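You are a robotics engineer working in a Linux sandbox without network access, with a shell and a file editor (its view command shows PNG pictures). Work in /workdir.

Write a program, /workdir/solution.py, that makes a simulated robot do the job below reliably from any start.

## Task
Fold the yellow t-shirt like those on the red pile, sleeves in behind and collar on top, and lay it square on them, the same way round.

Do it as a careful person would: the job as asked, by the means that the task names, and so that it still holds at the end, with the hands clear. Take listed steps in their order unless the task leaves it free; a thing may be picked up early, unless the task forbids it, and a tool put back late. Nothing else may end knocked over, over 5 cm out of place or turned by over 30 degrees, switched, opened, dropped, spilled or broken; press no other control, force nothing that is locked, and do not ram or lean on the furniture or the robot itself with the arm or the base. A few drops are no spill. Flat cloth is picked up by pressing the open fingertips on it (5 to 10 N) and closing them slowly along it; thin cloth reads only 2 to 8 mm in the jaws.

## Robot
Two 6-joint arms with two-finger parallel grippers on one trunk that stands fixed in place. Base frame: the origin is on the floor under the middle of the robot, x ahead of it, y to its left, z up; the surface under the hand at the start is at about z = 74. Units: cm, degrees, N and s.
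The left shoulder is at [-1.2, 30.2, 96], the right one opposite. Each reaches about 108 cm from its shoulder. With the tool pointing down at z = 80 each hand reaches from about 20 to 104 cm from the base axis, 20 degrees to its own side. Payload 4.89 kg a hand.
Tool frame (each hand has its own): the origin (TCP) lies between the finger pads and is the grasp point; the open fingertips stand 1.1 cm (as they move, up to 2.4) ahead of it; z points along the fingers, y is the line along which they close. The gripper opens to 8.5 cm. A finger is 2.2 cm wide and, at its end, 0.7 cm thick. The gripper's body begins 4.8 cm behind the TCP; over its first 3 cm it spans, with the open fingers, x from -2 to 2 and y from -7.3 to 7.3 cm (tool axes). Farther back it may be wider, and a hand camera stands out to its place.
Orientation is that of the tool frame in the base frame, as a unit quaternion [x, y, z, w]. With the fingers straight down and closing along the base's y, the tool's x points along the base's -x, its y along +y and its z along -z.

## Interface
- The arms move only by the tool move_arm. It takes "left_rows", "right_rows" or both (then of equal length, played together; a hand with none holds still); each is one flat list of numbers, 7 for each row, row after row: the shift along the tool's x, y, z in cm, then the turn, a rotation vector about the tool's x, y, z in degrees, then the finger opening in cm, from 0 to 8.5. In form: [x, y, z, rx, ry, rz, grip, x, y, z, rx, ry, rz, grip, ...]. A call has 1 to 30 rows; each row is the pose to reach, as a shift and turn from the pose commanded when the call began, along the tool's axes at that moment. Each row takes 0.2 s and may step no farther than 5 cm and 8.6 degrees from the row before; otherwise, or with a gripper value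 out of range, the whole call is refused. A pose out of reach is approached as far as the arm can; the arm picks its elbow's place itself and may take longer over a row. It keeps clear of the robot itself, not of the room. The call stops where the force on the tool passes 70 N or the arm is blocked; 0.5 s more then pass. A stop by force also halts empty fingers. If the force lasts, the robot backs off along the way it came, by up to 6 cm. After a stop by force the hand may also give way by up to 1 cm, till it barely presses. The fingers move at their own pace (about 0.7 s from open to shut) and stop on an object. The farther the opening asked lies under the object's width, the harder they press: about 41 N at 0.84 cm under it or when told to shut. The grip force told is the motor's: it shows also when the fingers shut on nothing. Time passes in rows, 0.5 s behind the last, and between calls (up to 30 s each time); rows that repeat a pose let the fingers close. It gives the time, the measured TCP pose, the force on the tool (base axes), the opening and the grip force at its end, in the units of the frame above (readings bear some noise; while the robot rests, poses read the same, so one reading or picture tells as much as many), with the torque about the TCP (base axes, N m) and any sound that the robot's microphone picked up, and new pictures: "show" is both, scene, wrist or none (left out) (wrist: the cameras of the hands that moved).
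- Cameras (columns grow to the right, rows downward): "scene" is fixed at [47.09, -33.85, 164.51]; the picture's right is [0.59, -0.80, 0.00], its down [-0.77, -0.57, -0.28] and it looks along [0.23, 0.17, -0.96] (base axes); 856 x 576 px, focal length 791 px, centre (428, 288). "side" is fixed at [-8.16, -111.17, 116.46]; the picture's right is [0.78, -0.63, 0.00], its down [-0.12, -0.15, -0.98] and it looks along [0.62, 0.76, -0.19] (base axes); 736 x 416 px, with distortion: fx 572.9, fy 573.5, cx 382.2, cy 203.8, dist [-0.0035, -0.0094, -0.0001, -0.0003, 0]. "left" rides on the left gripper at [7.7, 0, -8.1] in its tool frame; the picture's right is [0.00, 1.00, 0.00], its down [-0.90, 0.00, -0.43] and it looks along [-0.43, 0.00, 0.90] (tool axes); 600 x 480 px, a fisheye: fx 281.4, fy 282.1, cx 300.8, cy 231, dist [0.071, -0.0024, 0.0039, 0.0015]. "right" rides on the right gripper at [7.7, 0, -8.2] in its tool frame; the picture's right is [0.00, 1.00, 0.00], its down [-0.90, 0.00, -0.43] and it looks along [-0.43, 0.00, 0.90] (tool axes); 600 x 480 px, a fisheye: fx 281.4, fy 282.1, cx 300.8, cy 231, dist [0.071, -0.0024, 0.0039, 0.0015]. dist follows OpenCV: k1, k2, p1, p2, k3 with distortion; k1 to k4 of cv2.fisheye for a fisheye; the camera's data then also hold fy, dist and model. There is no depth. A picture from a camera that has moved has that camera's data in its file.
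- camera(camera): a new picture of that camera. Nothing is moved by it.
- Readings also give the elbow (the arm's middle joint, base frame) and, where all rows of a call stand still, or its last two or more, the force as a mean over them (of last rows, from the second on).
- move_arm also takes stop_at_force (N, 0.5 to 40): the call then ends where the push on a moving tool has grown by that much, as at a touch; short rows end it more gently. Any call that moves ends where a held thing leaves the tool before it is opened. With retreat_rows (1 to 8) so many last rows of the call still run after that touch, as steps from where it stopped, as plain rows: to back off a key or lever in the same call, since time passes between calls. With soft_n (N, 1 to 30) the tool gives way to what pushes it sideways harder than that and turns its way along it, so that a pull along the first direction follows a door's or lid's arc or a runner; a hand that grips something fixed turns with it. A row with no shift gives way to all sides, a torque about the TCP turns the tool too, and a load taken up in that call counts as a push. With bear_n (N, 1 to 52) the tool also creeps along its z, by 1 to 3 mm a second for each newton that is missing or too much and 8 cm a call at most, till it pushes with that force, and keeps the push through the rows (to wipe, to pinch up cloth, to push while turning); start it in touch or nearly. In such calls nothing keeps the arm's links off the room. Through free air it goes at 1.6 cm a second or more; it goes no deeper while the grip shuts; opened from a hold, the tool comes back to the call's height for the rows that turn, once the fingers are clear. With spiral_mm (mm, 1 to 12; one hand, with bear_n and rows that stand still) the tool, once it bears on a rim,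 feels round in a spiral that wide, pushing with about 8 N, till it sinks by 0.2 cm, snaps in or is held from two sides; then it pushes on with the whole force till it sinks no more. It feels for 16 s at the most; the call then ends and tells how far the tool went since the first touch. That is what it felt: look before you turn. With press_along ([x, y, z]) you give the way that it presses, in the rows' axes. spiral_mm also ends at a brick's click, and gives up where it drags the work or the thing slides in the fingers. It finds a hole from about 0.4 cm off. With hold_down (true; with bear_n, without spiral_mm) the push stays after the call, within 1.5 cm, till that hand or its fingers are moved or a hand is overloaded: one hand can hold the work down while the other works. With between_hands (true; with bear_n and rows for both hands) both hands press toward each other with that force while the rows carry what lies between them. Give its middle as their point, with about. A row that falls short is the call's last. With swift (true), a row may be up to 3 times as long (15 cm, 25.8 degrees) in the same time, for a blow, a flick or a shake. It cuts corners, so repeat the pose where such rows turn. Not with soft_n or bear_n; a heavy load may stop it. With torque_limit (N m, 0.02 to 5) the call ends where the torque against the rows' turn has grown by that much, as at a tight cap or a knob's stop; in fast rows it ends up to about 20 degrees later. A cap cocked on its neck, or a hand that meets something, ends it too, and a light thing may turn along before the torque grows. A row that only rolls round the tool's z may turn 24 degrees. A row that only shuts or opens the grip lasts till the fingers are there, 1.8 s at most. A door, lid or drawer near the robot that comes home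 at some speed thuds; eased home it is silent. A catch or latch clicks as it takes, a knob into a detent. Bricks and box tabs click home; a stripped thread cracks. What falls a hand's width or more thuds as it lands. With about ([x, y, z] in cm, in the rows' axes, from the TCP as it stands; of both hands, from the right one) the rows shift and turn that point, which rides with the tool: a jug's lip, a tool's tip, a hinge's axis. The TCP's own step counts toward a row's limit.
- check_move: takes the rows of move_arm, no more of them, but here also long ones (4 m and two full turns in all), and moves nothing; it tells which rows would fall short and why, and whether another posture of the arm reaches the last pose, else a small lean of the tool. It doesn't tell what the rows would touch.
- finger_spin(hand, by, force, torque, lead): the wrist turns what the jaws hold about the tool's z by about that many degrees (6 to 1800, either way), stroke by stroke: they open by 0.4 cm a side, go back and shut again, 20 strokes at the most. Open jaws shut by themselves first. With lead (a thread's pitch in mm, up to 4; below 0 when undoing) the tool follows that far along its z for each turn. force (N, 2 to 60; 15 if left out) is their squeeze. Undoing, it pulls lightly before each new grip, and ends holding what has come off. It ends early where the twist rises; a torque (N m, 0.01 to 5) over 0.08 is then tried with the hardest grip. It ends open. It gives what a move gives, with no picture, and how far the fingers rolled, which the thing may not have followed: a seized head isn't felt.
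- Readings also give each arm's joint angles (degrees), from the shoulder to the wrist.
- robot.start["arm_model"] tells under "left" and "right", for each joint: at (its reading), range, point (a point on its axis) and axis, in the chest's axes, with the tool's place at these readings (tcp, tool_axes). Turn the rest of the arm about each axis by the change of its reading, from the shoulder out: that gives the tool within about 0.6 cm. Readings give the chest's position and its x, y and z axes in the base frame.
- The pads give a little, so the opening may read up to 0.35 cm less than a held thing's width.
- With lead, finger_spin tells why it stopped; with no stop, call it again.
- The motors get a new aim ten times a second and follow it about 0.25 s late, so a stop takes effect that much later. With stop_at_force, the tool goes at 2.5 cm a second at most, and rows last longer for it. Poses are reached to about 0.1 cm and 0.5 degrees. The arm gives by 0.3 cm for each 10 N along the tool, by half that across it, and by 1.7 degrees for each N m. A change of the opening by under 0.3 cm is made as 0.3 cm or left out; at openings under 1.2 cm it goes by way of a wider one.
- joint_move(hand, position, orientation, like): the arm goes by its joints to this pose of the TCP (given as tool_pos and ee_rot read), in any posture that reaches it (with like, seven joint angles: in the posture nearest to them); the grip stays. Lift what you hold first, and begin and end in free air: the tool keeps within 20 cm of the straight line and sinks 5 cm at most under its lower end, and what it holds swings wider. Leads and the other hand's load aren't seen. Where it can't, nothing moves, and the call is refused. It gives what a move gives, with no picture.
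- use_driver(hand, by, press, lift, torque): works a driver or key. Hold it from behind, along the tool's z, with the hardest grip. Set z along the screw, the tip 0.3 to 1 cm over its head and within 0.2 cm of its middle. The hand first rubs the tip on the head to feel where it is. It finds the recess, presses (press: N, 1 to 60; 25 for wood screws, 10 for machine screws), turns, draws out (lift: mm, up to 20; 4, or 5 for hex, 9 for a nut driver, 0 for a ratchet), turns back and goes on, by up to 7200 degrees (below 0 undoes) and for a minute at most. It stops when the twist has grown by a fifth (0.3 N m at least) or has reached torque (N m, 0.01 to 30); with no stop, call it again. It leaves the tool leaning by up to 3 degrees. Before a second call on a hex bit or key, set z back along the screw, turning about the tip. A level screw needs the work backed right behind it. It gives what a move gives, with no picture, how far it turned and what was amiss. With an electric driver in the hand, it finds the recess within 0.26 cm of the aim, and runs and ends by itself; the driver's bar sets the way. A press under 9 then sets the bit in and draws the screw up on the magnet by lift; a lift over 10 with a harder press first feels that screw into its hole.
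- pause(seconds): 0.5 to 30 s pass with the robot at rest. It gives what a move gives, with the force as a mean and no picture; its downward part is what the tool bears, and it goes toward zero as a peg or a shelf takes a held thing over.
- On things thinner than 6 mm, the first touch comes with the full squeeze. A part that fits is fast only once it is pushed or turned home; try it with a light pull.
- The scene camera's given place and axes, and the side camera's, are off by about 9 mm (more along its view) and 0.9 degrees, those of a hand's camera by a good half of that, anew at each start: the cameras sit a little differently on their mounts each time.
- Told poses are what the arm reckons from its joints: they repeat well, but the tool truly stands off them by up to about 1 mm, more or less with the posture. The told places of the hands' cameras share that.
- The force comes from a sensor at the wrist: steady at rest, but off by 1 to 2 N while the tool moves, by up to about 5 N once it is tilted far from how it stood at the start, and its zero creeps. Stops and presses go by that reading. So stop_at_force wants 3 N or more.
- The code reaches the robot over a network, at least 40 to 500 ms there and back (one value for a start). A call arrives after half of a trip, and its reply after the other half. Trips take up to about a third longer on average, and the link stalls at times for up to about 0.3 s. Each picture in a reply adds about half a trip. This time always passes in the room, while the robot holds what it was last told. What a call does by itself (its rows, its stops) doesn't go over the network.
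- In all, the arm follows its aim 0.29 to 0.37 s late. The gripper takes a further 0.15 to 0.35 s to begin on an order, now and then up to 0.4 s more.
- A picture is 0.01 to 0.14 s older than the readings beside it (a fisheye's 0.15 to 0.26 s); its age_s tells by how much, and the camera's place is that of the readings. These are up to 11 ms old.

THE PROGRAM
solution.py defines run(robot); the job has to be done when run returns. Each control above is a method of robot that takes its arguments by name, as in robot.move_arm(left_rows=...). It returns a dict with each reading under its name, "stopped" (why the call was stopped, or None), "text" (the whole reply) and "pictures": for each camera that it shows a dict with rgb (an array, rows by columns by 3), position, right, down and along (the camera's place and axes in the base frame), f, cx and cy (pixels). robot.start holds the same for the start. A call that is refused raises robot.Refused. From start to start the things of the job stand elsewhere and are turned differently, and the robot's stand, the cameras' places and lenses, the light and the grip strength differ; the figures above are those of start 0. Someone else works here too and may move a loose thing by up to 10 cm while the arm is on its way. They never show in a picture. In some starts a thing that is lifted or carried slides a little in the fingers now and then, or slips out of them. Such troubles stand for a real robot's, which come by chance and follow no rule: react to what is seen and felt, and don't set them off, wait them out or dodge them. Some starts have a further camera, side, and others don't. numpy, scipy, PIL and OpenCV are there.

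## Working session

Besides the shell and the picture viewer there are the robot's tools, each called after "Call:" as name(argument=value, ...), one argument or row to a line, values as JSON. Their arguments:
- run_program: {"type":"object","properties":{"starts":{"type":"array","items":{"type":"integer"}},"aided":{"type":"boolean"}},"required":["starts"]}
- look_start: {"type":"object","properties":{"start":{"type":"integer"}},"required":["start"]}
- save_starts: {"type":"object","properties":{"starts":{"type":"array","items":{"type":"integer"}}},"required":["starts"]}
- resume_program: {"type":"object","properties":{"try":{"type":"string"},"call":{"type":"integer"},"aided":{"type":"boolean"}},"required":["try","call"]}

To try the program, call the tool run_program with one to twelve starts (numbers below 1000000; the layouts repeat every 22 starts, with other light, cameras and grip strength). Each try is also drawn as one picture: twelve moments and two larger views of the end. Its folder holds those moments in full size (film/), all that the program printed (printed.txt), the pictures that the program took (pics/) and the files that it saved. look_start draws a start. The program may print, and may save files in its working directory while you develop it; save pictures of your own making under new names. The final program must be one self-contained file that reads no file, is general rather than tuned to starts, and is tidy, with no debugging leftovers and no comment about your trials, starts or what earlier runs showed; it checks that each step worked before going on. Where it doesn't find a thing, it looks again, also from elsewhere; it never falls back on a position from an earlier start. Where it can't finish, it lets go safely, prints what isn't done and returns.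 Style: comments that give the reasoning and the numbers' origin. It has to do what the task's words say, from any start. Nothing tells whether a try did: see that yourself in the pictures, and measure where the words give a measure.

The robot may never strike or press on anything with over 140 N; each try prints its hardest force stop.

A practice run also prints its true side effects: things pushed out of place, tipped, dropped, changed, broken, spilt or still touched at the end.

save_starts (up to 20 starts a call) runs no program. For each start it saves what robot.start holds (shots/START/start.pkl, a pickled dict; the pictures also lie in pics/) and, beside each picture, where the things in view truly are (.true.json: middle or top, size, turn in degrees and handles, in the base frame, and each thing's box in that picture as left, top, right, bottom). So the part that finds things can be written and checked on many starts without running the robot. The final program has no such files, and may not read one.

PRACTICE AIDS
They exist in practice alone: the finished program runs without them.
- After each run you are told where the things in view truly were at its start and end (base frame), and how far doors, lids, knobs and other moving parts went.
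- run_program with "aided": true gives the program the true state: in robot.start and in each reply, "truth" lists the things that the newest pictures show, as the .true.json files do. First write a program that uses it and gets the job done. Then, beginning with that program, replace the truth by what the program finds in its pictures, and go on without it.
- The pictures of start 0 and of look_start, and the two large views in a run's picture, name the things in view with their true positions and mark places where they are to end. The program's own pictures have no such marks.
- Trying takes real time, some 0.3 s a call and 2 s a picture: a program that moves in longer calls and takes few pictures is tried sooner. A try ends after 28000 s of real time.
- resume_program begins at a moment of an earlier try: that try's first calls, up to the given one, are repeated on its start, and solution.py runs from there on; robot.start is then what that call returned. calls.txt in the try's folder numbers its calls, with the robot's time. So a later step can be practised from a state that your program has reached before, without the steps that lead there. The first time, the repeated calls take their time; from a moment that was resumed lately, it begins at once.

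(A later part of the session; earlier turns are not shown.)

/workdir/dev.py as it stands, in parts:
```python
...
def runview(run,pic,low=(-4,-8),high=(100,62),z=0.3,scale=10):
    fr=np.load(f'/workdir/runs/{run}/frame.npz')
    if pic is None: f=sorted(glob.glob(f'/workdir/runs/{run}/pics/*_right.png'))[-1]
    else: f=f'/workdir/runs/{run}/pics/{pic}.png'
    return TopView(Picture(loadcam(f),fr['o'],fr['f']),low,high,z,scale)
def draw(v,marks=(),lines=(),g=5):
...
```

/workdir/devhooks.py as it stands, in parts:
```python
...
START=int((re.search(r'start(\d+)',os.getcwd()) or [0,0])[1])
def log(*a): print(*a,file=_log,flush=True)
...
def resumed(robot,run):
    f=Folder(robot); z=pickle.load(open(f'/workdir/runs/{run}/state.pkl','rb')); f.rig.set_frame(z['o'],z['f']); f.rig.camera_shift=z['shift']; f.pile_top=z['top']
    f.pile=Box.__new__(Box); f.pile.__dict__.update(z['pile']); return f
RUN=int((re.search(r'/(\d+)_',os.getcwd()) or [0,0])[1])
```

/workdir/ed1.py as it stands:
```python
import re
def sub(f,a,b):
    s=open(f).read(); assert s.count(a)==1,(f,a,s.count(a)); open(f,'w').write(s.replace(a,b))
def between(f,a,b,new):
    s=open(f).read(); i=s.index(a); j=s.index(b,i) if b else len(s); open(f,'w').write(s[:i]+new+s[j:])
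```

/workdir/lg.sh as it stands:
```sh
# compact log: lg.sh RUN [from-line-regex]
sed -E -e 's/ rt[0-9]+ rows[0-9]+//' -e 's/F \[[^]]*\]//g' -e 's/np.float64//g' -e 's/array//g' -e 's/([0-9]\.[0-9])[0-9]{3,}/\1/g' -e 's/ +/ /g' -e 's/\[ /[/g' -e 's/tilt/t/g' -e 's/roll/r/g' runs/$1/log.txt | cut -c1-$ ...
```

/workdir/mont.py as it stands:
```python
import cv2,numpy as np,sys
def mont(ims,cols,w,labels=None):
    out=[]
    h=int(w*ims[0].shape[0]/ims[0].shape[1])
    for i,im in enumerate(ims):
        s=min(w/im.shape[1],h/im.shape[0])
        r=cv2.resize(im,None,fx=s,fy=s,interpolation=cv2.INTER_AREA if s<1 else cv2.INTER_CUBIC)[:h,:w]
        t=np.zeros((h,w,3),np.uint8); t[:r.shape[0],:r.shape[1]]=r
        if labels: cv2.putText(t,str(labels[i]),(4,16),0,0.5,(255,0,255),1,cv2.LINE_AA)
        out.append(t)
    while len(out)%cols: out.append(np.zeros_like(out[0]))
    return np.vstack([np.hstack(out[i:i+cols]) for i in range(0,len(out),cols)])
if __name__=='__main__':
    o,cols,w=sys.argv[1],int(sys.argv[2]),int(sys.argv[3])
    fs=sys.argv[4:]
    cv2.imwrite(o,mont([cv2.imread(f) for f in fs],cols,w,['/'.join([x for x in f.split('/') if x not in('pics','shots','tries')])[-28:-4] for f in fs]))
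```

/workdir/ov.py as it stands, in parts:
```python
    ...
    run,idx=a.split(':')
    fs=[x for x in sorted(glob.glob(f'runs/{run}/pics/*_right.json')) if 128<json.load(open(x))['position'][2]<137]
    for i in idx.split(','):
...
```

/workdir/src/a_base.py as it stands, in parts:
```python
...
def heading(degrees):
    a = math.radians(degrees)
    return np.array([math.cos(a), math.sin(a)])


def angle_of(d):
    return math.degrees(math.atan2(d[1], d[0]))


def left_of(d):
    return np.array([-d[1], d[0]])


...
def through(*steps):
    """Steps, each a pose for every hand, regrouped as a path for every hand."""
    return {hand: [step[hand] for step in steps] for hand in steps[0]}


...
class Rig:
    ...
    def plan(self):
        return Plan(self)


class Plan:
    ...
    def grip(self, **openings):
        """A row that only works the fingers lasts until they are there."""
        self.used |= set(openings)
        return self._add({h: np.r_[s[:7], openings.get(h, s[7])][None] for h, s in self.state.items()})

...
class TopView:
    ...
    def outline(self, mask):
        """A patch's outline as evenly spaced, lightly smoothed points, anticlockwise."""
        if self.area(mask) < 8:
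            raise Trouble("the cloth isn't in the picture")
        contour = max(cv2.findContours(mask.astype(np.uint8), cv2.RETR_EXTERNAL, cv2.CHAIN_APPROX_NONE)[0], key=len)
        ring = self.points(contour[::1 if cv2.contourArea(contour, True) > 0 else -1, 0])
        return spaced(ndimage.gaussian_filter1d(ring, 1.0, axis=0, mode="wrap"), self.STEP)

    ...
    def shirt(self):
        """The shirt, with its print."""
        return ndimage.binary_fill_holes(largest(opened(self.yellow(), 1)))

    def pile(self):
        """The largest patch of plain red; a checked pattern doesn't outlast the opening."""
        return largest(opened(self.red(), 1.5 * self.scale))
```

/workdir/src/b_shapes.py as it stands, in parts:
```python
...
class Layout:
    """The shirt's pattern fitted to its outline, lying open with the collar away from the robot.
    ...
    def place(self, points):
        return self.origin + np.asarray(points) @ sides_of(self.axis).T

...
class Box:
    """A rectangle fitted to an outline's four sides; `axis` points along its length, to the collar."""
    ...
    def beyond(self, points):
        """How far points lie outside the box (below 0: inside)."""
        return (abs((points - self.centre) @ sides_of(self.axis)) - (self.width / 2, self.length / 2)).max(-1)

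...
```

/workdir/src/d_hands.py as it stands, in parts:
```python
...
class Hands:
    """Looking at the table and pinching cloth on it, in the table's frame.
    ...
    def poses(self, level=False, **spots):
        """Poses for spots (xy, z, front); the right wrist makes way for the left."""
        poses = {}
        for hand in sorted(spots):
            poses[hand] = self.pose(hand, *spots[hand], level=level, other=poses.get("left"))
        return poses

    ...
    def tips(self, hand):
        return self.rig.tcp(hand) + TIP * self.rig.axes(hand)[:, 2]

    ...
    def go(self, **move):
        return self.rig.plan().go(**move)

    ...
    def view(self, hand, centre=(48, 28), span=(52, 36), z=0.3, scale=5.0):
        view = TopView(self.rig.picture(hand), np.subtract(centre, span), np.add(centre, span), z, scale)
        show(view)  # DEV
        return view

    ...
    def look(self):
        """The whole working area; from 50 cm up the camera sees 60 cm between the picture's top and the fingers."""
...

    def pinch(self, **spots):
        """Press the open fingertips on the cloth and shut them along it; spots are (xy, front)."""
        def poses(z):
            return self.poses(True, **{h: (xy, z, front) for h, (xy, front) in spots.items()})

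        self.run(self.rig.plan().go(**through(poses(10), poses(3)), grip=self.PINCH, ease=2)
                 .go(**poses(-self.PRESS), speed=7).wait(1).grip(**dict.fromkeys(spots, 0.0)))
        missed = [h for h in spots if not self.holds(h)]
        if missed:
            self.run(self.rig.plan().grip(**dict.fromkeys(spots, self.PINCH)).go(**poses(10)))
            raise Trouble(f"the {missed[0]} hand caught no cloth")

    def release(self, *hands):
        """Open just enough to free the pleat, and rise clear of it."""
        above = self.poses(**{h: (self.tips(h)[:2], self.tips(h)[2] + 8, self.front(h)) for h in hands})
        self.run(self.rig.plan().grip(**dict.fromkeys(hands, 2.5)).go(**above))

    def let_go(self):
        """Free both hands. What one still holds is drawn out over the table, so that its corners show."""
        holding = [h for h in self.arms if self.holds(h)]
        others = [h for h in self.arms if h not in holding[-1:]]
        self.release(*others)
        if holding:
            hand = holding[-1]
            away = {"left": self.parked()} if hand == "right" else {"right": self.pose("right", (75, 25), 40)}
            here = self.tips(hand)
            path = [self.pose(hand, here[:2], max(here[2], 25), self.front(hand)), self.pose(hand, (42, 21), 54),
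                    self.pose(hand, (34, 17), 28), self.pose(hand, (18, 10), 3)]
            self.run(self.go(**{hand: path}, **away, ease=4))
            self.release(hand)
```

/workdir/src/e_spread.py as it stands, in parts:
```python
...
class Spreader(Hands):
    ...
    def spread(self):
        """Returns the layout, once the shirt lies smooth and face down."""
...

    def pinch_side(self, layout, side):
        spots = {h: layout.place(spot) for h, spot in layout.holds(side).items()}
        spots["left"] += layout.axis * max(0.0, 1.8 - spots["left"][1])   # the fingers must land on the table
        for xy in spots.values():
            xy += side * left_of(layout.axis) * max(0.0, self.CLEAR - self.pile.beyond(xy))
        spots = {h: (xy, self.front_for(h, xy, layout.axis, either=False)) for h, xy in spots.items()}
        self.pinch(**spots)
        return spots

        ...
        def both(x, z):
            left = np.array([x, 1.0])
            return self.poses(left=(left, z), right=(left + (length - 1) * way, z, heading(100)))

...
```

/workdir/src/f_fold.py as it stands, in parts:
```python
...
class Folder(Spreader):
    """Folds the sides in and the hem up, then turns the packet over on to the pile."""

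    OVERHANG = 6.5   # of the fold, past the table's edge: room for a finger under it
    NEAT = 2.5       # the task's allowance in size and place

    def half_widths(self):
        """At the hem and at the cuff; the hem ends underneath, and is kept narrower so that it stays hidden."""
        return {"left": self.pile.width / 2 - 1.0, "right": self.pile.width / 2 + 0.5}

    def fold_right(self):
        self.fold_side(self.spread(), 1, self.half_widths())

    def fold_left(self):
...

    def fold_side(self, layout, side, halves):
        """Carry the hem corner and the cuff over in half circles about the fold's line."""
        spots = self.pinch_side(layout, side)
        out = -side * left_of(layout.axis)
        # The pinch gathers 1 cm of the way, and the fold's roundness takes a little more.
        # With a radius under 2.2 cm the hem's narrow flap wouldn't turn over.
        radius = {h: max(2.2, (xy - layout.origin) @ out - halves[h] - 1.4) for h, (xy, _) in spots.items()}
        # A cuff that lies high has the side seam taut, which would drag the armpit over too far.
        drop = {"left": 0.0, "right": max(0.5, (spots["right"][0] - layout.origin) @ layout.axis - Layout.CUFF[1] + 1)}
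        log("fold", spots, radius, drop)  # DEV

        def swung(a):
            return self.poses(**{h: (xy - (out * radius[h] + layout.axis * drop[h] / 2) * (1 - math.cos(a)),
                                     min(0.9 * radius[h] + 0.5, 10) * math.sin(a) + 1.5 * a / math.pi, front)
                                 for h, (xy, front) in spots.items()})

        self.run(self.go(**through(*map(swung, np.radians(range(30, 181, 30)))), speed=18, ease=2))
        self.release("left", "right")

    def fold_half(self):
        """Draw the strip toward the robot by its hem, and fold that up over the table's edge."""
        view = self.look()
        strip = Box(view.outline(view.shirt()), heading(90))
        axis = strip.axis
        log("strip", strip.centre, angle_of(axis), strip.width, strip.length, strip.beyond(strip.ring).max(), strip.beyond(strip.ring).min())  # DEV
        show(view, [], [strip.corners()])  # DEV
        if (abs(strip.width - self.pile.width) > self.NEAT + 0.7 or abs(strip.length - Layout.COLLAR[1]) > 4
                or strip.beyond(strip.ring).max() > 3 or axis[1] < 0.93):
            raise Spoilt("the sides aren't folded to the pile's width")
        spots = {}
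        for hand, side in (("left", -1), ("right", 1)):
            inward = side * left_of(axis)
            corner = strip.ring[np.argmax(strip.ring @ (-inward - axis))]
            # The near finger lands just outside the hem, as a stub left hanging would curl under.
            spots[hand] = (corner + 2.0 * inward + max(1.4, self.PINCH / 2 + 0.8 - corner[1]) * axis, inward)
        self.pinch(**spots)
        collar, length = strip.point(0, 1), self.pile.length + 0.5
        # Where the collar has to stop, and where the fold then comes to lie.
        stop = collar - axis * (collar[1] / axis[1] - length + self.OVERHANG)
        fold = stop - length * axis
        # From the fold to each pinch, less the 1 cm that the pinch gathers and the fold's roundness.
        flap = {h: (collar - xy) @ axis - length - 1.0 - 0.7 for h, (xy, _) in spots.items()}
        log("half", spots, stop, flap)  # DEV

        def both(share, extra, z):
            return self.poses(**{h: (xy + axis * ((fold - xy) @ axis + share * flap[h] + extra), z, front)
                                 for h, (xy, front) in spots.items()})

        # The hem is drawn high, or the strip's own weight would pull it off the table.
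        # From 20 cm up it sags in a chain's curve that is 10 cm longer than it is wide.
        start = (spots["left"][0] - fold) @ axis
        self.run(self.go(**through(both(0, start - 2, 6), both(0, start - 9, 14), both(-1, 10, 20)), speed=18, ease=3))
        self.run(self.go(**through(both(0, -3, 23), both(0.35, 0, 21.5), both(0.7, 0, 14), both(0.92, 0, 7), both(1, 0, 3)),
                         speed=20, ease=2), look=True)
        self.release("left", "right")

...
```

View /workdir/v/a.png

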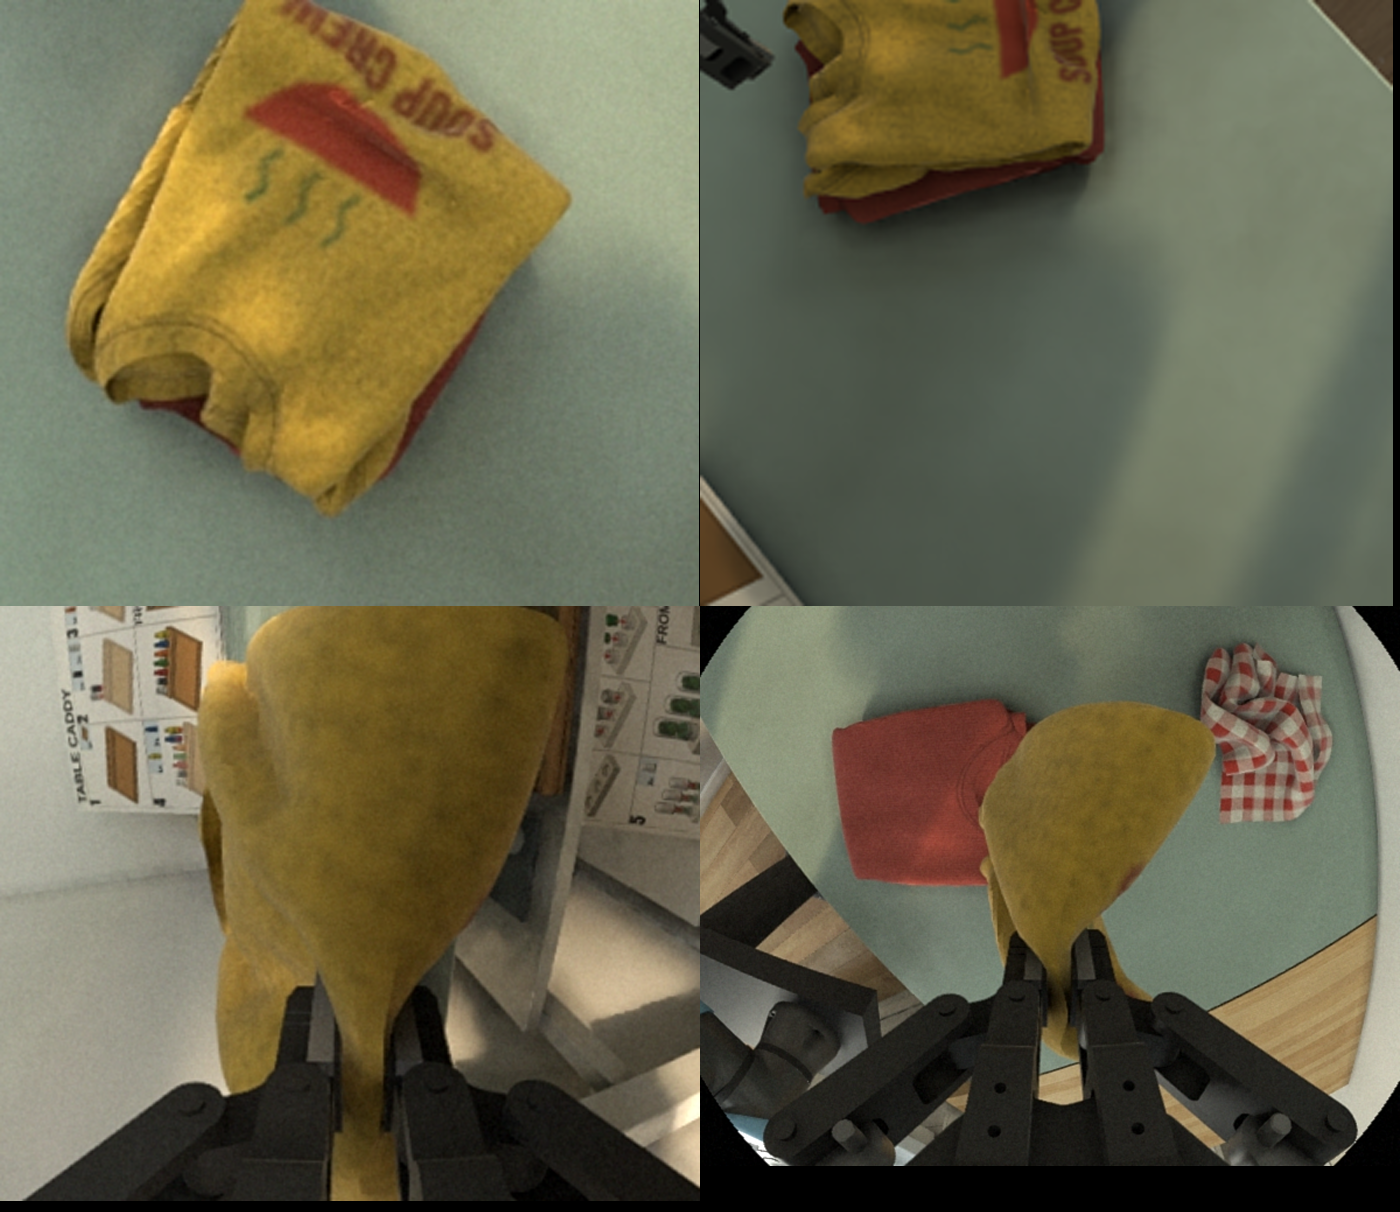

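```bash
cd /workdir; python3 - <<'E'
from dev import *
ims=[draw(runview('029_start32','065_right',(12,-3),(44,52),1,16)),draw(runview('029_start32','075_right',(12,-10),(44,24),1.5,26))]
h=max(i.shape[0] for i in ims)
cv2.imwrite('v/a.png',np.hstack([cv2.copyMakeBorder(i,0,h-i.shape[0],0,0,0) for i in ims]))
E
```

```text
(no output)
```

View /workdir/v/a.png

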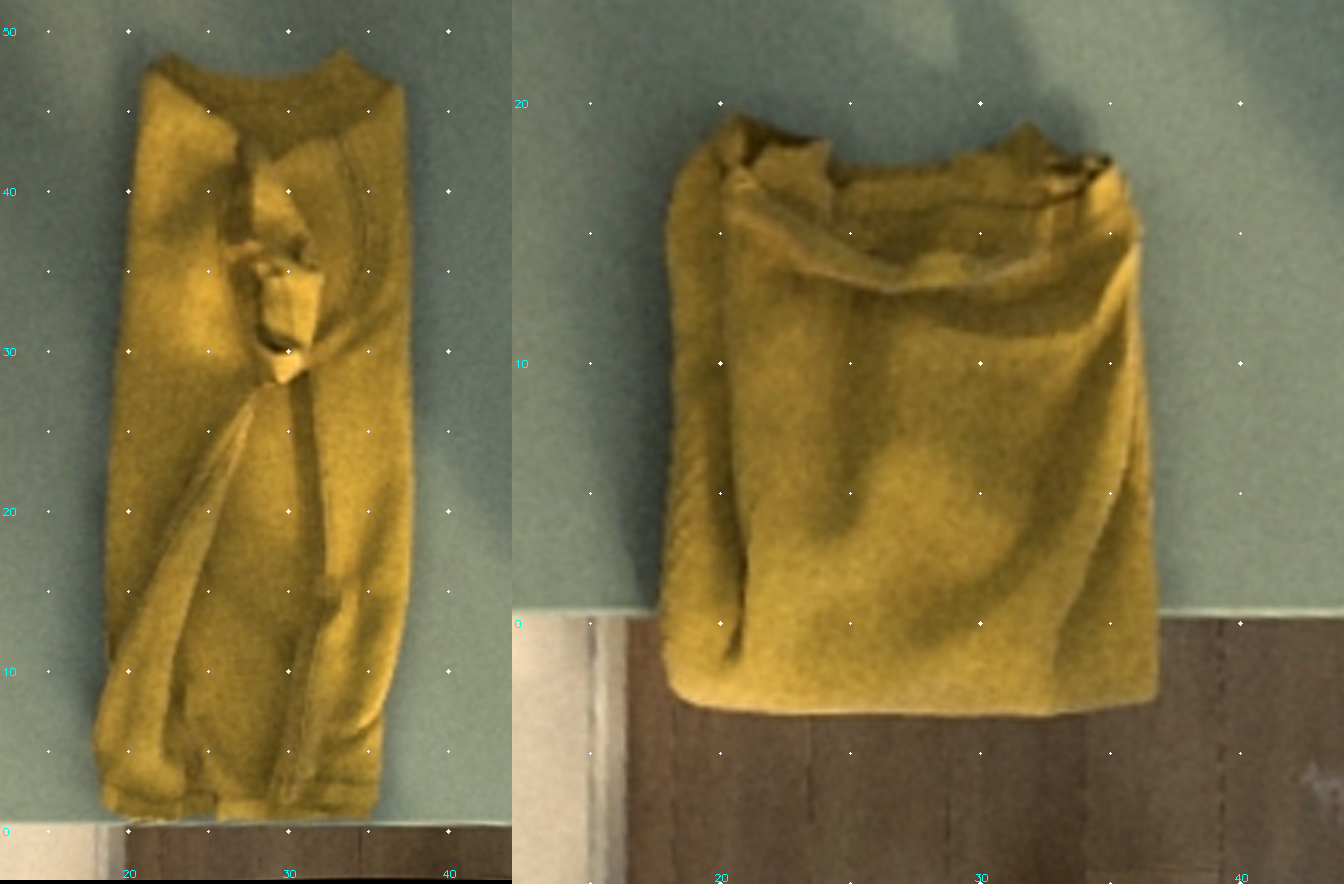

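```bash
cd /workdir; cat > e.py <<'E'
from ed1 import *
B,D,S,F='src/b_shapes.py','src/d_hands.py','src/e_spread.py','src/f_fold.py'
sub(D,"def pinch(self, **spots):","def pinch(self, opening=PINCH, **spots):")
sub(D,"grip=self.PINCH, ease=2)","grip=opening, ease=2)")
sub(D,"dict.fromkeys(spots, self.PINCH)","dict.fromkeys(spots, opening)")
between(D,"    def release(self","    def let_go",'''    def release(self, *hands, sweep=None):
        """Open just enough to free the pleat, and rise clear of it; a low sweep first rolls it out flat."""
        def moved(way, up):
            return self.poses(**{h: (self.tips(h)[:2] + way, self.tips(h)[2] + up, self.front(h)) for h in hands})

        steps = [moved(0, 8)] if sweep is None else [moved(0.5 * sweep, 0), moved(sweep, 0.5), moved(1.2 * sweep, 8)]
        self.run(self.rig.plan().grip(**dict.fromkeys(hands, 2.5)).go(**through(*steps), speed=15))

''')
sub(S,"def pinch_side(self, layout, side):","def pinch_side(self, layout, side, opening=Hands.PINCH):")
sub(S,"        self.pinch(**spots)\n        return spots","        self.pinch(opening, **spots)\n        return spots")
sub(F,"    NEAT = 2.5 ","    NIP = 3.0        # a fold bears little weight, and a smaller pleat leaves less of a lump\n    NEAT = 2.5 ")
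sub(F,"        self.fold_side(self.spread(), 1, self.half_widths())","""        layout = self.spread()
        # Drawn 8 cm from the wall, the other side can be pinched with upright hands.
        room = self.pile.beyond(layout.place(np.linspace(Layout.HEM, Layout.HALF[5], 12))).min()
        self.fold_side(layout, 1, self.half_widths(), np.clip(room - 3, 0, 8))""")
between(F,"    def fold_side","    def fold_half",'''    def fold_side(self, layout, side, halves, draw=0.0):
        """Draw the shirt outward, then carry the hem corner and the cuff over the fold's line in low arcs."""
        spots = self.pinch_side(layout, side, self.NIP)
        out = -side * left_of(layout.axis)
        # The pinch gathers 0.9 cm of the way, and the fold's roundness takes a little more.
        # With a radius under 2.2 cm the hem's narrow flap wouldn't turn over.
        radius = {h: max(2.2, (xy - layout.origin) @ out - halves[h] - 1.2) for h, (xy, _) in spots.items()}
        # A taut side seam would drag the armpit over too far, so the cuff comes down toward the hem:
        # by as much as it lies high, as jaws that close aslant take from the seam, and 2 cm more.
        high = max(0.0, (spots["right"][0] - layout.origin) @ layout.axis - Layout.CUFF[1])
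        drop = {"left": 0.0, "right": high + sum(abs(front @ out) for _, front in spots.values()) + 2}
        log("fold", spots, radius, drop, draw)  # DEV

        def swung(a):
            return self.poses(**{h: (xy + out * (draw - radius[h] * (1 - math.cos(a))) - layout.axis * drop[h] * math.sin(a / 2),
                                     min(0.9 * radius[h] + 0.5, 7) * math.sin(a) + 1.3 * a / math.pi, front)
                                 for h, (xy, front) in spots.items()})

        steps = [swung(a) for a in np.radians(range(30, 181, 30))]
        if draw > 0:
            # The cuff passes above the pile; raised by 6 cm, the sleeve's sag draws the shirt 1.5 cm by itself.
            (hem, hem_front), (cuff, cuff_front) = spots.values()
            steps[:1] = [self.poses(left=(hem + out * way, 1.5, hem_front), right=(cuff + out * (way - 1.5), 6, cuff_front))
                         for way in (0.0, draw, draw)]
        self.run(self.go(**through(*steps), speed=18, ease=2))
        self.release("left", "right", sweep=-4.5 * out)

''')
sub(F,"        self.pinch(**spots)\n        collar","        self.pinch(self.NIP, **spots)\n        collar")
sub(F,"max(1.4, self.PINCH / 2 + 0.8 - corner[1])","max(1.2, self.NIP / 2 + 0.8 - corner[1])")
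sub(F,"both(-1, 10, 20)","both(-1, 11.5, 20)")
E
python3 e.py; cat > exp.py <<'E'
TRIES=2
def run(robot):
    f=resumed(robot,f'020_start{START}')
    if RUN==31: Folder.NIP=4.0
    try:
        f.fold_right(); f.fold_left(); view=f.look(); strip=Box(view.outline(view.shirt()), heading(90)); log("strip", strip.centre, angle_of(strip.axis), strip.width, strip.length)
    except Trouble as e: print(e); log(e)
E
sh mk.sh; python3 t8.py | grep -A12 '^side'
```

```text
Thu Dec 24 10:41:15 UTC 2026
side
   56.2 [38.06  1.8  -0.38  0.   -0.   -1.   -1.92] [ 52.11  32.14  -0.38  -0.     0.    -1.   -18.66]
fold {'left': (array([38.06,  1.79]), array([0.08, 1.  ])), 'right': (array([52.11, 32.14]), array([0.08, 1.  ]))} {'left': 2.2, 'right': np.float64(10.294900488608246)} {'left': 0.0, 'right': np.float64(2.0000000000000004)} 0.0
   59.3 [33.67  2.13  1.3   0.   -0.   -1.   -4.88] [ 31.42  31.72   1.3   -0.     0.    -1.   -35.41]
   61.2 [28.29  2.55  9.3   0.   -0.   -1.   -8.5 ] [ 26.04  32.14   9.3   -0.     0.    -1.   -38.75]
0.09294839600000016
   64.3 [ 36.   -26.    26.     0.    -0.    -1.     1.63] [ 35.    26.    50.    -0.     0.    -1.   -30.91]
   69.0 [12.6   4.54  0.27 -0.25  0.53 -0.81 11.24] [ 4.19 34.64  0.12 -0.32  0.32 -0.89  0.98]
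fold {'left': (array([12.6 ,  4.54]), array([-0.43,  0.9 ])), 'right': (array([ 4.19, 34.64]), array([-0.71,  0.7 ]))} {'left': np.float64(3.065339032376966), 'right': np.float64(12.258604443295425)} {'left': 0.0, 'right': np.float64(3.2660444431189783)} 0.0
   72.7 [18.71  4.07  1.36 -0.03  0.04 -1.   15.54] [28.39 29.5   1.3  -0.    0.   -1.   11.61]
   74.6 [24.09  3.65  9.36 -0.   -0.   -1.   18.74] [33.77 29.09  9.3  -0.    0.   -1.   15.14]
letgo
   78.1 [ 28.    10.    -0.27   0.04   0.1   -0.99 -24.55] [33.77 29.09  9.3  -0.    0.   -1.   15.14]
```

Call:
resume_program(
  try="028_start32",
  call=32,
  aided=true,
)

```text
start 32: the program ran to its end; ended at 418 s after 68 calls; force stops 0; side effects: none; picture: runs/030_start32/film.png
truly, at the start (base frame, cm): yellow t-shirt middle [80.7, -33.9, 76.6], its own corners (two of the hem, then the upper outer ends) [[76.5, -29.6, 74.6], [81.9, -30.3, 74.2], [77.9, -36.0, 74.1], [94.2, -28.4, 74.7]], the middle of its top edge [85.7, -36.2, 74.2], 21% lying open; folded red t-shirt middle [53.1, -63.3, 77.1], turned -165.0 degrees; folded red t-shirt middle [53.0, -64.1, 75.0], turned -168.0 degrees
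truly, at the end (base frame, cm): yellow t-shirt middle [80.1, -57.8, 76.4], its own corners (two of the hem, then the upper outer ends) [[74.0, -36.5, 76.5], [76.9, -44.7, 77.1], [78.0, -62.3, 77.5], [73.6, -48.6, 77.2]], the middle of its top edge [80.5, -62.2, 77.0], 23% lying open; table caddy leaflet middle [104.6, -73.4, 87.3], turned -135.0 degrees; folded red t-shirt middle [53.1, -63.3, 77.1], turned -165.0 degrees; folded red t-shirt middle [53.0, -64.1, 75.0], turned -168.0 degrees
no two corners of the shirt were found
```

```bash
cd /workdir; sh lg.sh 030_start32 200; cat > zv.py <<'E'
"""zv.py SCALE lo_u,lo_v,hi_u,hi_v RUN:i,j : zoomed right-camera pictures by index"""
from dev import *
import sys
sc=float(sys.argv[1]); b=[float(x) for x in sys.argv[2].split(',')]; ims=[];lab=[]
for a in sys.argv[3:]:
    run,idx=a.split(':'); fs=[x for x in sorted(glob.glob(f'runs/{run}/pics/*_right.json')) if json.load(open(x))['position'][2]>112 and json.load(open(x))['along'][2]<-0.8]
    for i in idx.split(','):
        p=os.path.basename(fs[int(i)])[:-5]; ims.append(draw(runview(run,p,b[:2],b[2:4],b[4] if len(b)>4 else 0.8,sc))); lab.append(run.replace('_start','s')+' '+p[:3])
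w=ims[0].shape[1]; cv2.imwrite('v/a.png',mont(ims,min(len(ims),1700//w),w,lab))
E
python3 zv.py 13 5,-3,52,53 030_start32:-2,-1
```

```text
t128.9 l [36. -26. 26.] t0 r-2 w8.48 r [35. 26. 50.] t0 r-33 w8.52 
 truth [41.6 1.9 0.2] [9.7 2.8 1. ] [2. 38.9 1. ] [53.3 39.1 0.4] [27.9 48.7 0.2] 0.96 76.3
layout [25.9 2. ] 88.3 {-1: (1.2), 1: (0.7)} {-1: (25.8), 1: (26.7)} False 1739.08
t136.2 l [11.1 4.2 0.8] t30 r21 w0.41 r [2.7 38.5 0.7] t27 r12 w0.36 
 truth [40.8 1. 0.2] [11. 4. 1.1] [1.8 39.1 1.5] [52.5 38.2 0.5] [27.2 48. 0.3] 0.94 76.7
t142.8 l [49.8 14.5 47.3] t47 r15 w0.41 r [59.7 48.4 54. ] t14 r-3 w0.36 
 truth [47.9 12.9 16.4] [49.7 14.3 47.4] [59.5 49.5 54.5] [56.9 45.4 5. ] [65.9 46. 29.9] 0.12 130.1
t147.8 l [12.5 5.9 2.9] t15 r-11 w0.36 r [5.2 40.9 3.1] t27 r-41 w0.36 
 truth [38.8 3.1 0.2] [12.4 5.9 3.1] [5.2 42. 3.7] [52.7 39.5 0.5] [29.7 36.2 1.8] 0.79 79.1
t149.7 l [12.4 5.9 11.1] t14 r-11 w2.48 r [5.2 40.9 11.6] t27 r-47 w2.48 
 truth [38.8 3.1 0.2] [10. 4.5 0.7] [3.6 41.5 0.9] [52.7 39.5 0.5] [30.1 35.7 0.7] 0.82 77.6
t153.3 l [35.9 -26.1 26.1] t0 r-2 w8.52 r [35. 25.9 50. ] t0 r-34 w8.52 
 truth [38.8 3.1 0.2] [10. 4.5 0.7] [3.6 41.5 0.9] [52.7 39.5 0.5] [30.1 35.7 0.7] 0.82 77.6
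layout [25.5 -3.9] 89.6 {-1: (6.6), 1: (6.5)} {-1: (23.2), 1: (27.3)} False 1494.72
t155.6 l [35.9 -26.1 26.1] t0 r-2 w8.52 r [18.9 30.2 51.3] t23 r-44 w8.52 
 truth [38.8 3.1 0.2] [10. 4.5 0.7] [3.6 41.5 0.9] [52.7 39.5 0.5] [30.1 35.7 0.7] 0.82 77.6
t157.7 l [35.9 -26.1 26.1] t0 r-2 w8.52 r [34.9 30.1 51. ] t5 r-31 w8.52 
 truth [38.8 3.1 0.2] [10. 4.5 0.7] [3.6 41.5 0.9] [52.7 39.5 0.5] [30.1 35.7 0.7] 0.82 77.6
tips [(([9.8, 3.2, -1. ]), 73), (([40.8, 5. , -1. ]), 73), (([48. , 29.6, 0.5]), 65), (([53.2, 38.2, 0.1]), 63)]
t163.3 l [36. -26. 26.] t0 r-1 w8.52 r [7.6 -0.2 16. ] t0 r84 w8.52 
 truth [38.8 3.1 0.2] [10. 4.5 0.7] [3.6 41.5 0.9] [52.7 39.5 0.5] [30.1 35.7 0.7] 0.82 77.6
t168.3 l [36. -26. 26.] t0 r-2 w8.52 r [10.1 5. 0.3] t0 r88 w0.41 
 truth [38.4 2.3 0.2] [10. 5. 0.6] [3.6 41.5 0.9] [52.4 39.1 0.5] [29.9 35.6 0.7] 0.8 77.6
t174.9 l [36. -26. 26.] t0 r-2 w8.52 r [27.1 8. 62.4] t14 r11 w0.41 
 truth [35. 12.6 33.2] [27.2 8. 62.8] [35.9 10.1 25.8] [20.8 2.9 7.9] [31.7 7.5 15.1] 0.13 137.8
t180.1 l [29. 6. 24.1] t6 r-5 w8.52 r [55. 56.2 14.1] t0 r-11 w0.41 
 truth [45.6 40.7 0.1] [55. 56.5 14.5] [46.5 31.8 0.1] [24.6 14.4 0.4] [37.4 21.5 0.1] 0.43 89.5
trail [24.6 15.1] [-0.9 -0.5] 83.4 53.0
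t184.3 l [25.7 15.7 0.5] t18 r-33 w0.36 r [55. 56.2 14.2] t0 r-11 w0.41 
 truth [45.6 40.7 0.1] [55.1 56.4 14.6] [46.5 31.8 0.1] [25.4 15.2 0.7] [37.4 21.5 0.1] 0.42 89.6
t188.3 l [37.1 1.1 41.7] t14 r0 w0.36 r [46.1 52.3 42.3] t14 r-7 w0.41 
 truth [39.9 33.5 18.2] [46.1 52.5 42.8] [44.8 37.7 7.7] [37. 0.5 41.9] [40.2 12. 17.5] 0.2 117.7
t192.7 l [16.1 1.1 14.1] t8 r-13 w0.36 r [25. 52.3 14.3] t15 r-20 w8.52 
 truth [26.7 33.4 0.2] [25.5 51.5 0.8] [41.5 36.8 0.1] [16. 0.5 14.4] [31.2 10.8 0.2] 0.5 89.1
t195.7 l [16.1 1.1 14.1] t8 r-13 w0.36 r [43.9 25.9 34. ] t0 r-27 w8.52 
 truth [26.7 33.4 0.2] [25.5 51.5 0.8] [41.5 36.8 0.1] [16. 0.5 14.4] [31.2 10.8 0.2] 0.5 89.1
third [42. 37.2] [0.8 0.5] 87.5 40.0
t197.2 l [18. 6. 4.] t3 r-12 w0.36 r [43.9 25.9 34. ] t0 r-27 w8.52 
 truth [26.7 33.4 0.2] [25.5 51.5 0.8] [41.5 36.8 0.1] [18. 5.4 4.4] [31.1 10.7 0.2] 0.49 79.1
t199.2 l [18. 6. 12.2] t3 r-12 w2.45 r [43.9 25.9 34. ] t0 r-27 w8.52 
 truth [26.7 33.4 0.2] [25.5 51.5 0.8] [41.5 36.8 0.1] [16.6 4.7 4.5] [31.1 10.7 0.2] 0.49 79.4
t202.2 l [35.8 -26.1 26. ] t0 r-2 w8.52 r [45.4 39.4 16. ] t0 r-78 w8.52 
 truth [26.7 33.4 0.2] [25.5 51.5 0.8] [41.5 36.8 0.1] [16.6 4.9 4.5] [31.1 10.7 0.2] 0.49 79.4
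t210.1 l [35.9 -26.1 26. ] t0 r-2 w8.52 r [41. 37.1 0.2] t0 r-81 w0.53 
 truth [26.7 33.4 0.2] [25.5 51.5 0.8] [41. 37.1 0.6] [16.6 4.9 4.5] [31.3 11. 0.4] 0.48 79.4
t218.2 l [35.9 -26. 26. ] t0 r-2 w8.52 r [27. 7.8 63.1] t15 r10 w0.32 
 truth [18.1 0.7 8.8] [24. 11.3 25.2] [27.3 7.6 63.8] [27.6 5.7 11.1] [30. 11.7 36.3] 0.11 138.3
t223.4 l [29.1 5.9 24.1] t5 r-6 w8.52 r [54.8 56.1 14. ] t0 r-10 w0.32 
 truth [21.7 14.1 1.2] [37.9 31.4 0.5] [54.7 56. 14.7] [32.8 16.9 0.1] [43.9 38.1 0.2] 0.35 89.3
trail [22.6 14.4] [-0.8 -0.7] 81.2 54.4
t231.8 l [23.4 15.1 0.3] t14 r-34 w0.32 r [54.7 56.1 14. ] t0 r-10 w0.32 
 truth [22.8 13.8 1.1] [37.9 31.4 0.5] [54.7 56. 14.8] [32.8 17. 0.1] [44. 38.2 0.2] 0.34 89.3
t235.8 l [36.8 0.8 41.8] t14 r0 w0.32 r [46.4 53.7 42.3] t15 r-7 w0.32 
 truth [36.7 -0.6 42.6] [37.9 23.3 18.1] [46.4 53.4 43. ] [38.3 15.9 7.3] [45.1 41.1 17.5] 0.2 117.5
t240.2 l [16. 1.2 14.2] t9 r-13 w0.32 r [25.3 53.7 14.3] t14 r-19 w8.52 
 truth [16.1 -0. 15.2] [26.8 22.6 0.3] [25.1 53.8 0.9] [37.1 14.8 0.1] [32.5 41.2 0.2] 0.41 89.3
t243.2 l [16. 1.2 14.2] t9 r-13 w0.32 r [44. 25.9 33.9] t0 r-27 w8.52 
 truth [16.1 -0. 15.2] [26.8 22.6 0.3] [25.1 53.7 0.9] [37.1 14.8 0.1] [32.5 41.2 0.2] 0.41 89.3
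third [37.6 13.3] [0.6 -0.8] 79.3 15.6
t248.8 l [16. 1.2 14.2] t9 r-13 w0.32 r [36.5 14.9 0.2] t0 r-128 w0.32 
 truth [16.1 -0. 15.2] [26.8 22.3 0.2] [25.1 53.8 0.9] [36.3 14.9 0.1] [32.7 40.8 0.2] 0.41 89.3
t254.9 l [50. 14.1 47.8] t47 r15 w0.32 r [59.8 48.2 53.5] t14 r-3 w0.32 
 truth [49.9 12.5 47.7] [50.9 13.1 16.1] [55.2 44.7 3.1] [59.8 48.2 53.3] [56.8 51.6 27.3] 0.15 129.2
t259.9 l [12.5 6.1 2.8] t15 r-12 w0.32 r [5.2 40.9 3.2] t27 r-41 w0.27 
 truth [12.8 5. 3.9] [40. 6.2 0.4] [46.1 42.9 0.2] [5.1 40.8 3. ] [27.5 50.6 0.2] 0.86 78.8
t262.1 l [12.4 6.1 11.1] t15 r-11 w2.52 r [5.1 40.8 11.7] t27 r-47 w2.48 
 truth [10.2 5. 1.1] [40. 6.2 0.4] [46.1 42.9 0.2] [3.5 39.9 0.5] [27.5 50.6 0.2] 0.88 77.6
t265.7 l [36.1 -25.9 26.2] t0 r-1 w8.52 r [35. 26.2 50.1] t0 r-33 w8.52 
 truth [10.2 5. 1.1] [40. 6.2 0.4] [46.1 42.9 0.2] [3.5 39.9 0.5] [27.5 50.6 0.2] 0.88 77.6
layout [26.9 4.1] 89.4 {-1: (0.9), 1: (2.4)} {-1: (24.8), 1: (22.7)} True 1603.52
t271.6 l [40.7 7.3 0.3] t0 r1 w0.32 r [48.4 42.6 0.4] t0 r-18 w0.44 
 truth [10.4 5.3 1. ] [40.6 7.1 0.8] [47.3 43.2 0. ] [4.3 40.3 0.5] [28.7 50.7 0.2] 0.87 77.6
t277.1 l [49.7 14.4 47.2] t47 r15 w0.32 r [59.8 48.3 53.4] t14 r-3 w0.41 
 truth [49. 11.7 17.1] [49.6 13.8 47.5] [59.9 49.2 50.9] [53.3 46.3 8.2] [63.3 53.4 33.2] 0.17 129.2
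t282.1 l [12.5 5.7 2.8] t14 r-11 w0.32 r [5.2 40.9 3. ] t26 r-41 w0.41 
 truth [41.4 5.9 0.2] [12.6 5.7 3.3] [5.9 42.3 1.5] [45.5 42.2 0.6] [22. 51.1 0.6] 0.86 78.8
t284.3 l [12.6 5.7 11. ] t15 r-14 w2.52 r [5.2 41. 11.5] t27 r-48 w2.52 
 truth [41.4 5.9 0.2] [11.2 5.2 0.3] [6.3 42.6 0.8] [45.5 42.2 0.6] [22. 51.1 0.4] 0.89 78.0
t287.9 l [36.2 -25.9 26. ] t0 r-1 w8.52 r [35.2 26.1 50. ] t0 r-33 w8.52 
 truth [41.4 5.9 0.2] [11.2 5.2 0.3] [6.3 42.6 0.8] [45.5 42.2 0.6] [22. 51.1 0.4] 0.89 78.0
layout [25.9 4.7] 94.1 {-1: (0.7), 1: (1.4)} {-1: (20.7), 1: (24.1)} False 1643.36
t298.3 l [10.7 5.5 0.9] t36 r16 w0.65 r [3.9 42.7 0.8] t33 r0 w0.44 
 truth [40.2 5.7 0.2] [10.7 5.2 0.6] [4.7 42. 0.9] [44.8 42.1 0.2] [20.5 50.8 0.7] 0.88 77.7
t304.6 l [49.9 14.5 46.9] t47 r15 w0.32 r [60.1 48. 53.7] t14 r-3 w0.41 
 SHORT left [49.5 12.3 49.4] [49.4 12.9 48.5] left joints allow a turn about the tool's z of: [190.0, -160.0] | right joints allow a turn about the tool's z of: [170.0, -170.0]
 truth [48.7 15.9 13.9] [49.9 14.3 46.6] [60.2 47. 54.1] [57.4 50.1 9.5] [66.3 47.7 35.4] 0.14 131.0
t309.6 l [12.4 6. 3. ] t15 r-11 w0.32 r [5.4 40.8 2.7] t26 r-41 w0.41 
 truth [41.9 8.1 0.2] [12.4 5.6 2.9] [5.7 39.8 3. ] [47.3 46.5 0.4] [22.8 36.7 1.1] 0.75 79.7
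t311.9 l [12.4 6. 11.2] t15 r-11 w2.52 r [5.4 40.8 11.2] t26 r-47 w2.48 
 truth [41.9 8.1 0.2] [11.9 5. 0.5] [5.5 40.1 2.4] [47.3 46.5 0.4] [22.8 36.6 0.7] 0.76 79.1
t315.4 l [35.9 -26.1 26. ] t0 r-2 w8.52 r [35.1 26. 50. ] t0 r-33 w8.52 
 truth [41.9 8.1 0.2] [11.9 5. 0.5] [5.6 40.2 2.4] [47.3 46.5 0.4] [22.8 36.6 0.7] 0.76 79.1
layout [28.1 -1.1] 94.4 {-1: (6.0), 1: (7.5)} {-1: (22.7), 1: (23.0)} False 1406.4
t317.6 l [35.9 -26.1 26. ] t0 r-2 w8.52 r [18.1 32.1 54. ] t29 r-44 w8.52 
 truth [41.9 8.1 0.2] [11.9 5. 0.5] [5.6 40.2 2.4] [47.3 46.5 0.4] [22.8 36.6 0.7] 0.76 79.1
t319.7 l [35.9 -26.1 26. ] t0 r-2 w8.52 r [34. 32.1 53.7] t12 r-32 w8.52 
 truth [41.9 8.1 0.2] [11.9 5. 0.5] [5.6 40.2 2.4] [47.3 46.5 0.4] [22.8 36.6 0.7] 0.76 79.1
tips [(([43.8, 10. , -1. ]), 101), (([10.4, 9.5, -1. ]), 90), (([43.6, 36.4, -0.2]), 65), (([47.9, 45.2, -0. ]), 63)]
t323.4 l [35.9 -26. 26. ] t0 r-2 w8.52 r [44. 10.1 16. ] t0 r10 w8.52 
 truth [41.9 8.1 0.2] [11.9 5. 0.5] [5.6 40.2 2.4] [47.3 46.5 0.4] [22.8 36.6 0.7] 0.76 79.1
t331.2 l [36. -26. 26.] t0 r-1 w8.52 r [42.5 9.3 0.2] t0 r9 w0.65 
 truth [42.6 9.3 0.1] [12.3 4.8 0.5] [5.5 40.1 2.4] [47.3 46.5 0.4] [22.8 36.6 0.7] 0.75 79.1
t336.6 l [36. -26. 26.] t0 r-1 w8.52 r [26.5 8. 62.3] t14 r10 w0.32 
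 truth [26.5 8. 62.1] [26. 6.9 33.3] [19.2 12. 12. ] [25. 4.9 26.1] [26. 9.2 16.5] 0.1 137.9
t341.8 l [29.1 6. 24.2] t6 r-6 w8.52 r [55. 56.1 14.1] t0 r-10 w0.32 
 truth [55. 56.2 14. ] [46.2 37.4 1.8] [26.3 22.8 1.3] [43.1 28.6 1.3] [32.2 26.2 0.5] 0.33 89.6
trail [28.1 21.3] [-0.2 -1. ] 89.4 46.2
t344.6 l [36. -26. 26.1] t0 r-1 w8.52 r [41.9 40. 6.1] t0 r-23 w0.32 
 truth [41.8 40.1 5.9] [46.2 37.5 1.7] [26.3 22.8 1.2] [43.1 28.7 1.2] [32.2 26.2 0.5] 0.3 81.5
t346.6 l [36. -26. 26.] t0 r-1 w8.52 r [41.9 40.1 14.1] t0 r-24 w2.52 
 truth [42. 41.3 3. ] [46.2 37.5 1.7] [26.3 22.8 1.3] [43.1 28.7 1.2] [32.2 26.2 0.5] 0.3 81.0
t349.0 l [36. -26. 26.] t0 r-2 w8.52 r [28.2 21.2 16. ] t0 r-51 w8.52 
 truth [42. 41.3 3. ] [46.2 37.5 1.7] [26.3 22.8 1.3] [43.1 28.7 1.2] [32.2 26.2 0.5] 0.3 81.0
t354.0 l [36. -26. 26.] t0 r-2 w8.52 r [27.8 21.9 0.3] t0 r-52 w0.59 
 truth [41.9 41.2 3. ] [46.2 37.4 1.7] [27.8 22.7 1.3] [43.1 28.7 1.2] [32. 26.3 0.1] 0.3 80.8
t360.0 l [36. -26. 26.] t0 r-2 w8.52 r [27.1 8.3 62.5] t14 r11 w0.56 
 truth [31.1 11.7 12.6] [27.4 6.1 30.5] [26.5 8.5 63.8] [23.8 6.8 20.8] [29.3 3.8 46.7] 0.1 140.4
t365.2 l [29.1 6. 24.1] t5 r-6 w8.52 r [54.7 56. 13.9] t0 r-10 w0.53 
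 truth [36.2 21. 0.9] [44.2 32.9 1.5] [54.6 57. 14.9] [33.1 27.2 0.5] [52.4 44.6 3.2] 0.32 91.6
trail [37.1 21.5] [-0.5 -0.9] 66.3 41.0
t368.1 l [36.1 -26. 25.9] t0 r-1 w8.52 r [41.9 40.1 6. ] t0 r-23 w0.53 
 truth [36.2 21. 0.8] [44.1 32.8 1.5] [41.9 41.2 7.1] [33.1 27.3 0.5] [52. 44.6 1.2] 0.28 83.8
t370.0 l [36.1 -26. 25.9] t0 r-1 w8.52 r [42. 40.1 14. ] t0 r-23 w2.57 
 truth [36.2 21. 0.8] [44.1 32.8 1.5] [41. 41.3 6.2] [33.1 27.3 0.5] [52.1 44.7 1.1] 0.28 82.6
t372.2 l [36. -26. 26.] t0 r-1 w8.52 r [37.1 21.5 15.9] t0 r-64 w8.52 
 truth [36.2 21. 0.8] [44.1 32.8 1.5] [41. 41.3 6.1] [33.1 27.3 0.5] [52.1 44.7 1.1] 0.28 82.5
t375.9 l [36. -26. 26.] t0 r-1 w8.52 r [36.8 22.3 0.3] t0 r-64 w0.36 
 truth [35.8 20.7 0.8] [44.3 32.7 1.5] [41. 41.2 6.1] [33.4 27.2 0.3] [52.1 44.7 1.1] 0.28 82.5
t382.3 l [36. -26. 26.] t0 r-1 w8.52 r [26.6 8.2 62.5] t14 r11 w0.32 
 truth [28.3 7.2 62.6] [28.2 2.4 34. ] [26. 12.4 9.4] [31.5 8. 25.6] [18.7 10.4 14.7] 0.08 137.3
t387.5 l [28.9 5.9 24.1] t6 r-6 w8.52 r [54.9 56.1 13.9] t0 r-10 w0.32 
 truth [54.8 54.3 14.4] [44.2 33.6 2.9] [28.3 21.7 0.3] [47.9 28.3 0.1] [26.3 25.1 0.4] 0.3 88.7
trail [35.2 16.2] [0.1 -1. ] 72.3 46.5
t390.2 l [36.1 -25.9 25.9] t0 r-1 w8.52 r [42. 40. 6.] t0 r-24 w0.32 
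 truth [41.9 38.2 6.5] [44.3 33.6 2.9] [28.3 21.7 0.2] [47.9 28.3 0.1] [26.3 25.1 0.4] 0.27 81.1
t392.4 l [36.1 -25.9 25.9] t0 r-1 w8.52 r [42. 40. 13.9] t0 r-23 w2.52 
 truth [42.2 40. 3. ] [44.3 33.7 2.8] [28.3 21.7 0.3] [47.9 28.3 0.1] [26.3 25.1 0.4] 0.28 79.4
t394.8 l [36. -26. 26.] t0 r-1 w8.52 r [35.2 16.2 16. ] t0 r-31 w8.52 
 truth [42.2 40. 3. ] [44.3 33.7 2.8] [28.3 21.7 0.3] [47.9 28.3 0.1] [26.3 25.1 0.4] 0.28 79.4
t402.6 l [36. -26. 26.1] t0 r-1 w8.52 r [34.5 17.2 0.3] t0 r-31 w0.59 
 truth [42.2 39.9 3. ] [44.2 33.6 2.8] [28.3 21.3 0.1] [48. 28.3 0.1] [26.4 24.8 0.5] 0.28 79.5
t408.0 l [36. -26. 26.] t0 r-1 w8.52 r [27.2 8.1 62.5] t14 r11 w0.44 
 truth [24.3 11.4 12. ] [23.1 9.6 22.6] [30.5 4.3 57.6] [24.4 3.2 27.4] [26.8 3.9 56.1] 0.09 138.9
t413.2 l [28.9 5.9 24.2] t6 r-5 w8.52 r [54.7 56.2 14. ] t0 r-10 w0.44 
 truth [32.1 21.7 2.5] [35.9 29.7 3.1] [57.5 52.4 10.7] [41. 30. 3.3] [54.1 52.1 10.5] 0.26 90.3
trail [34.1 22.4] [-0. -1.] 65.3 41.9
t416.1 l [35.9 -26. 26. ] t0 r-2 w8.52 r [42. 40. 6.] t0 r-23 w0.44 
 truth [32.1 21.7 2.5] [35.9 29.6 3.1] [47.6 42.6 3.3] [41. 29.8 3.2] [45.7 44.1 3. ] 0.22 82.2
t418.3 l [35.9 -26. 26. ] t0 r-2 w8.52 r [42. 40. 14.1] t0 r-24 w2.52 
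 truth [32.1 21.7 2.5] [35.9 29.6 3.1] [47.6 42.8 3.5] [41. 30. 3.2] [45.8 44.5 3.1] 0.23 81.2
no two corners of the shirt were found
```

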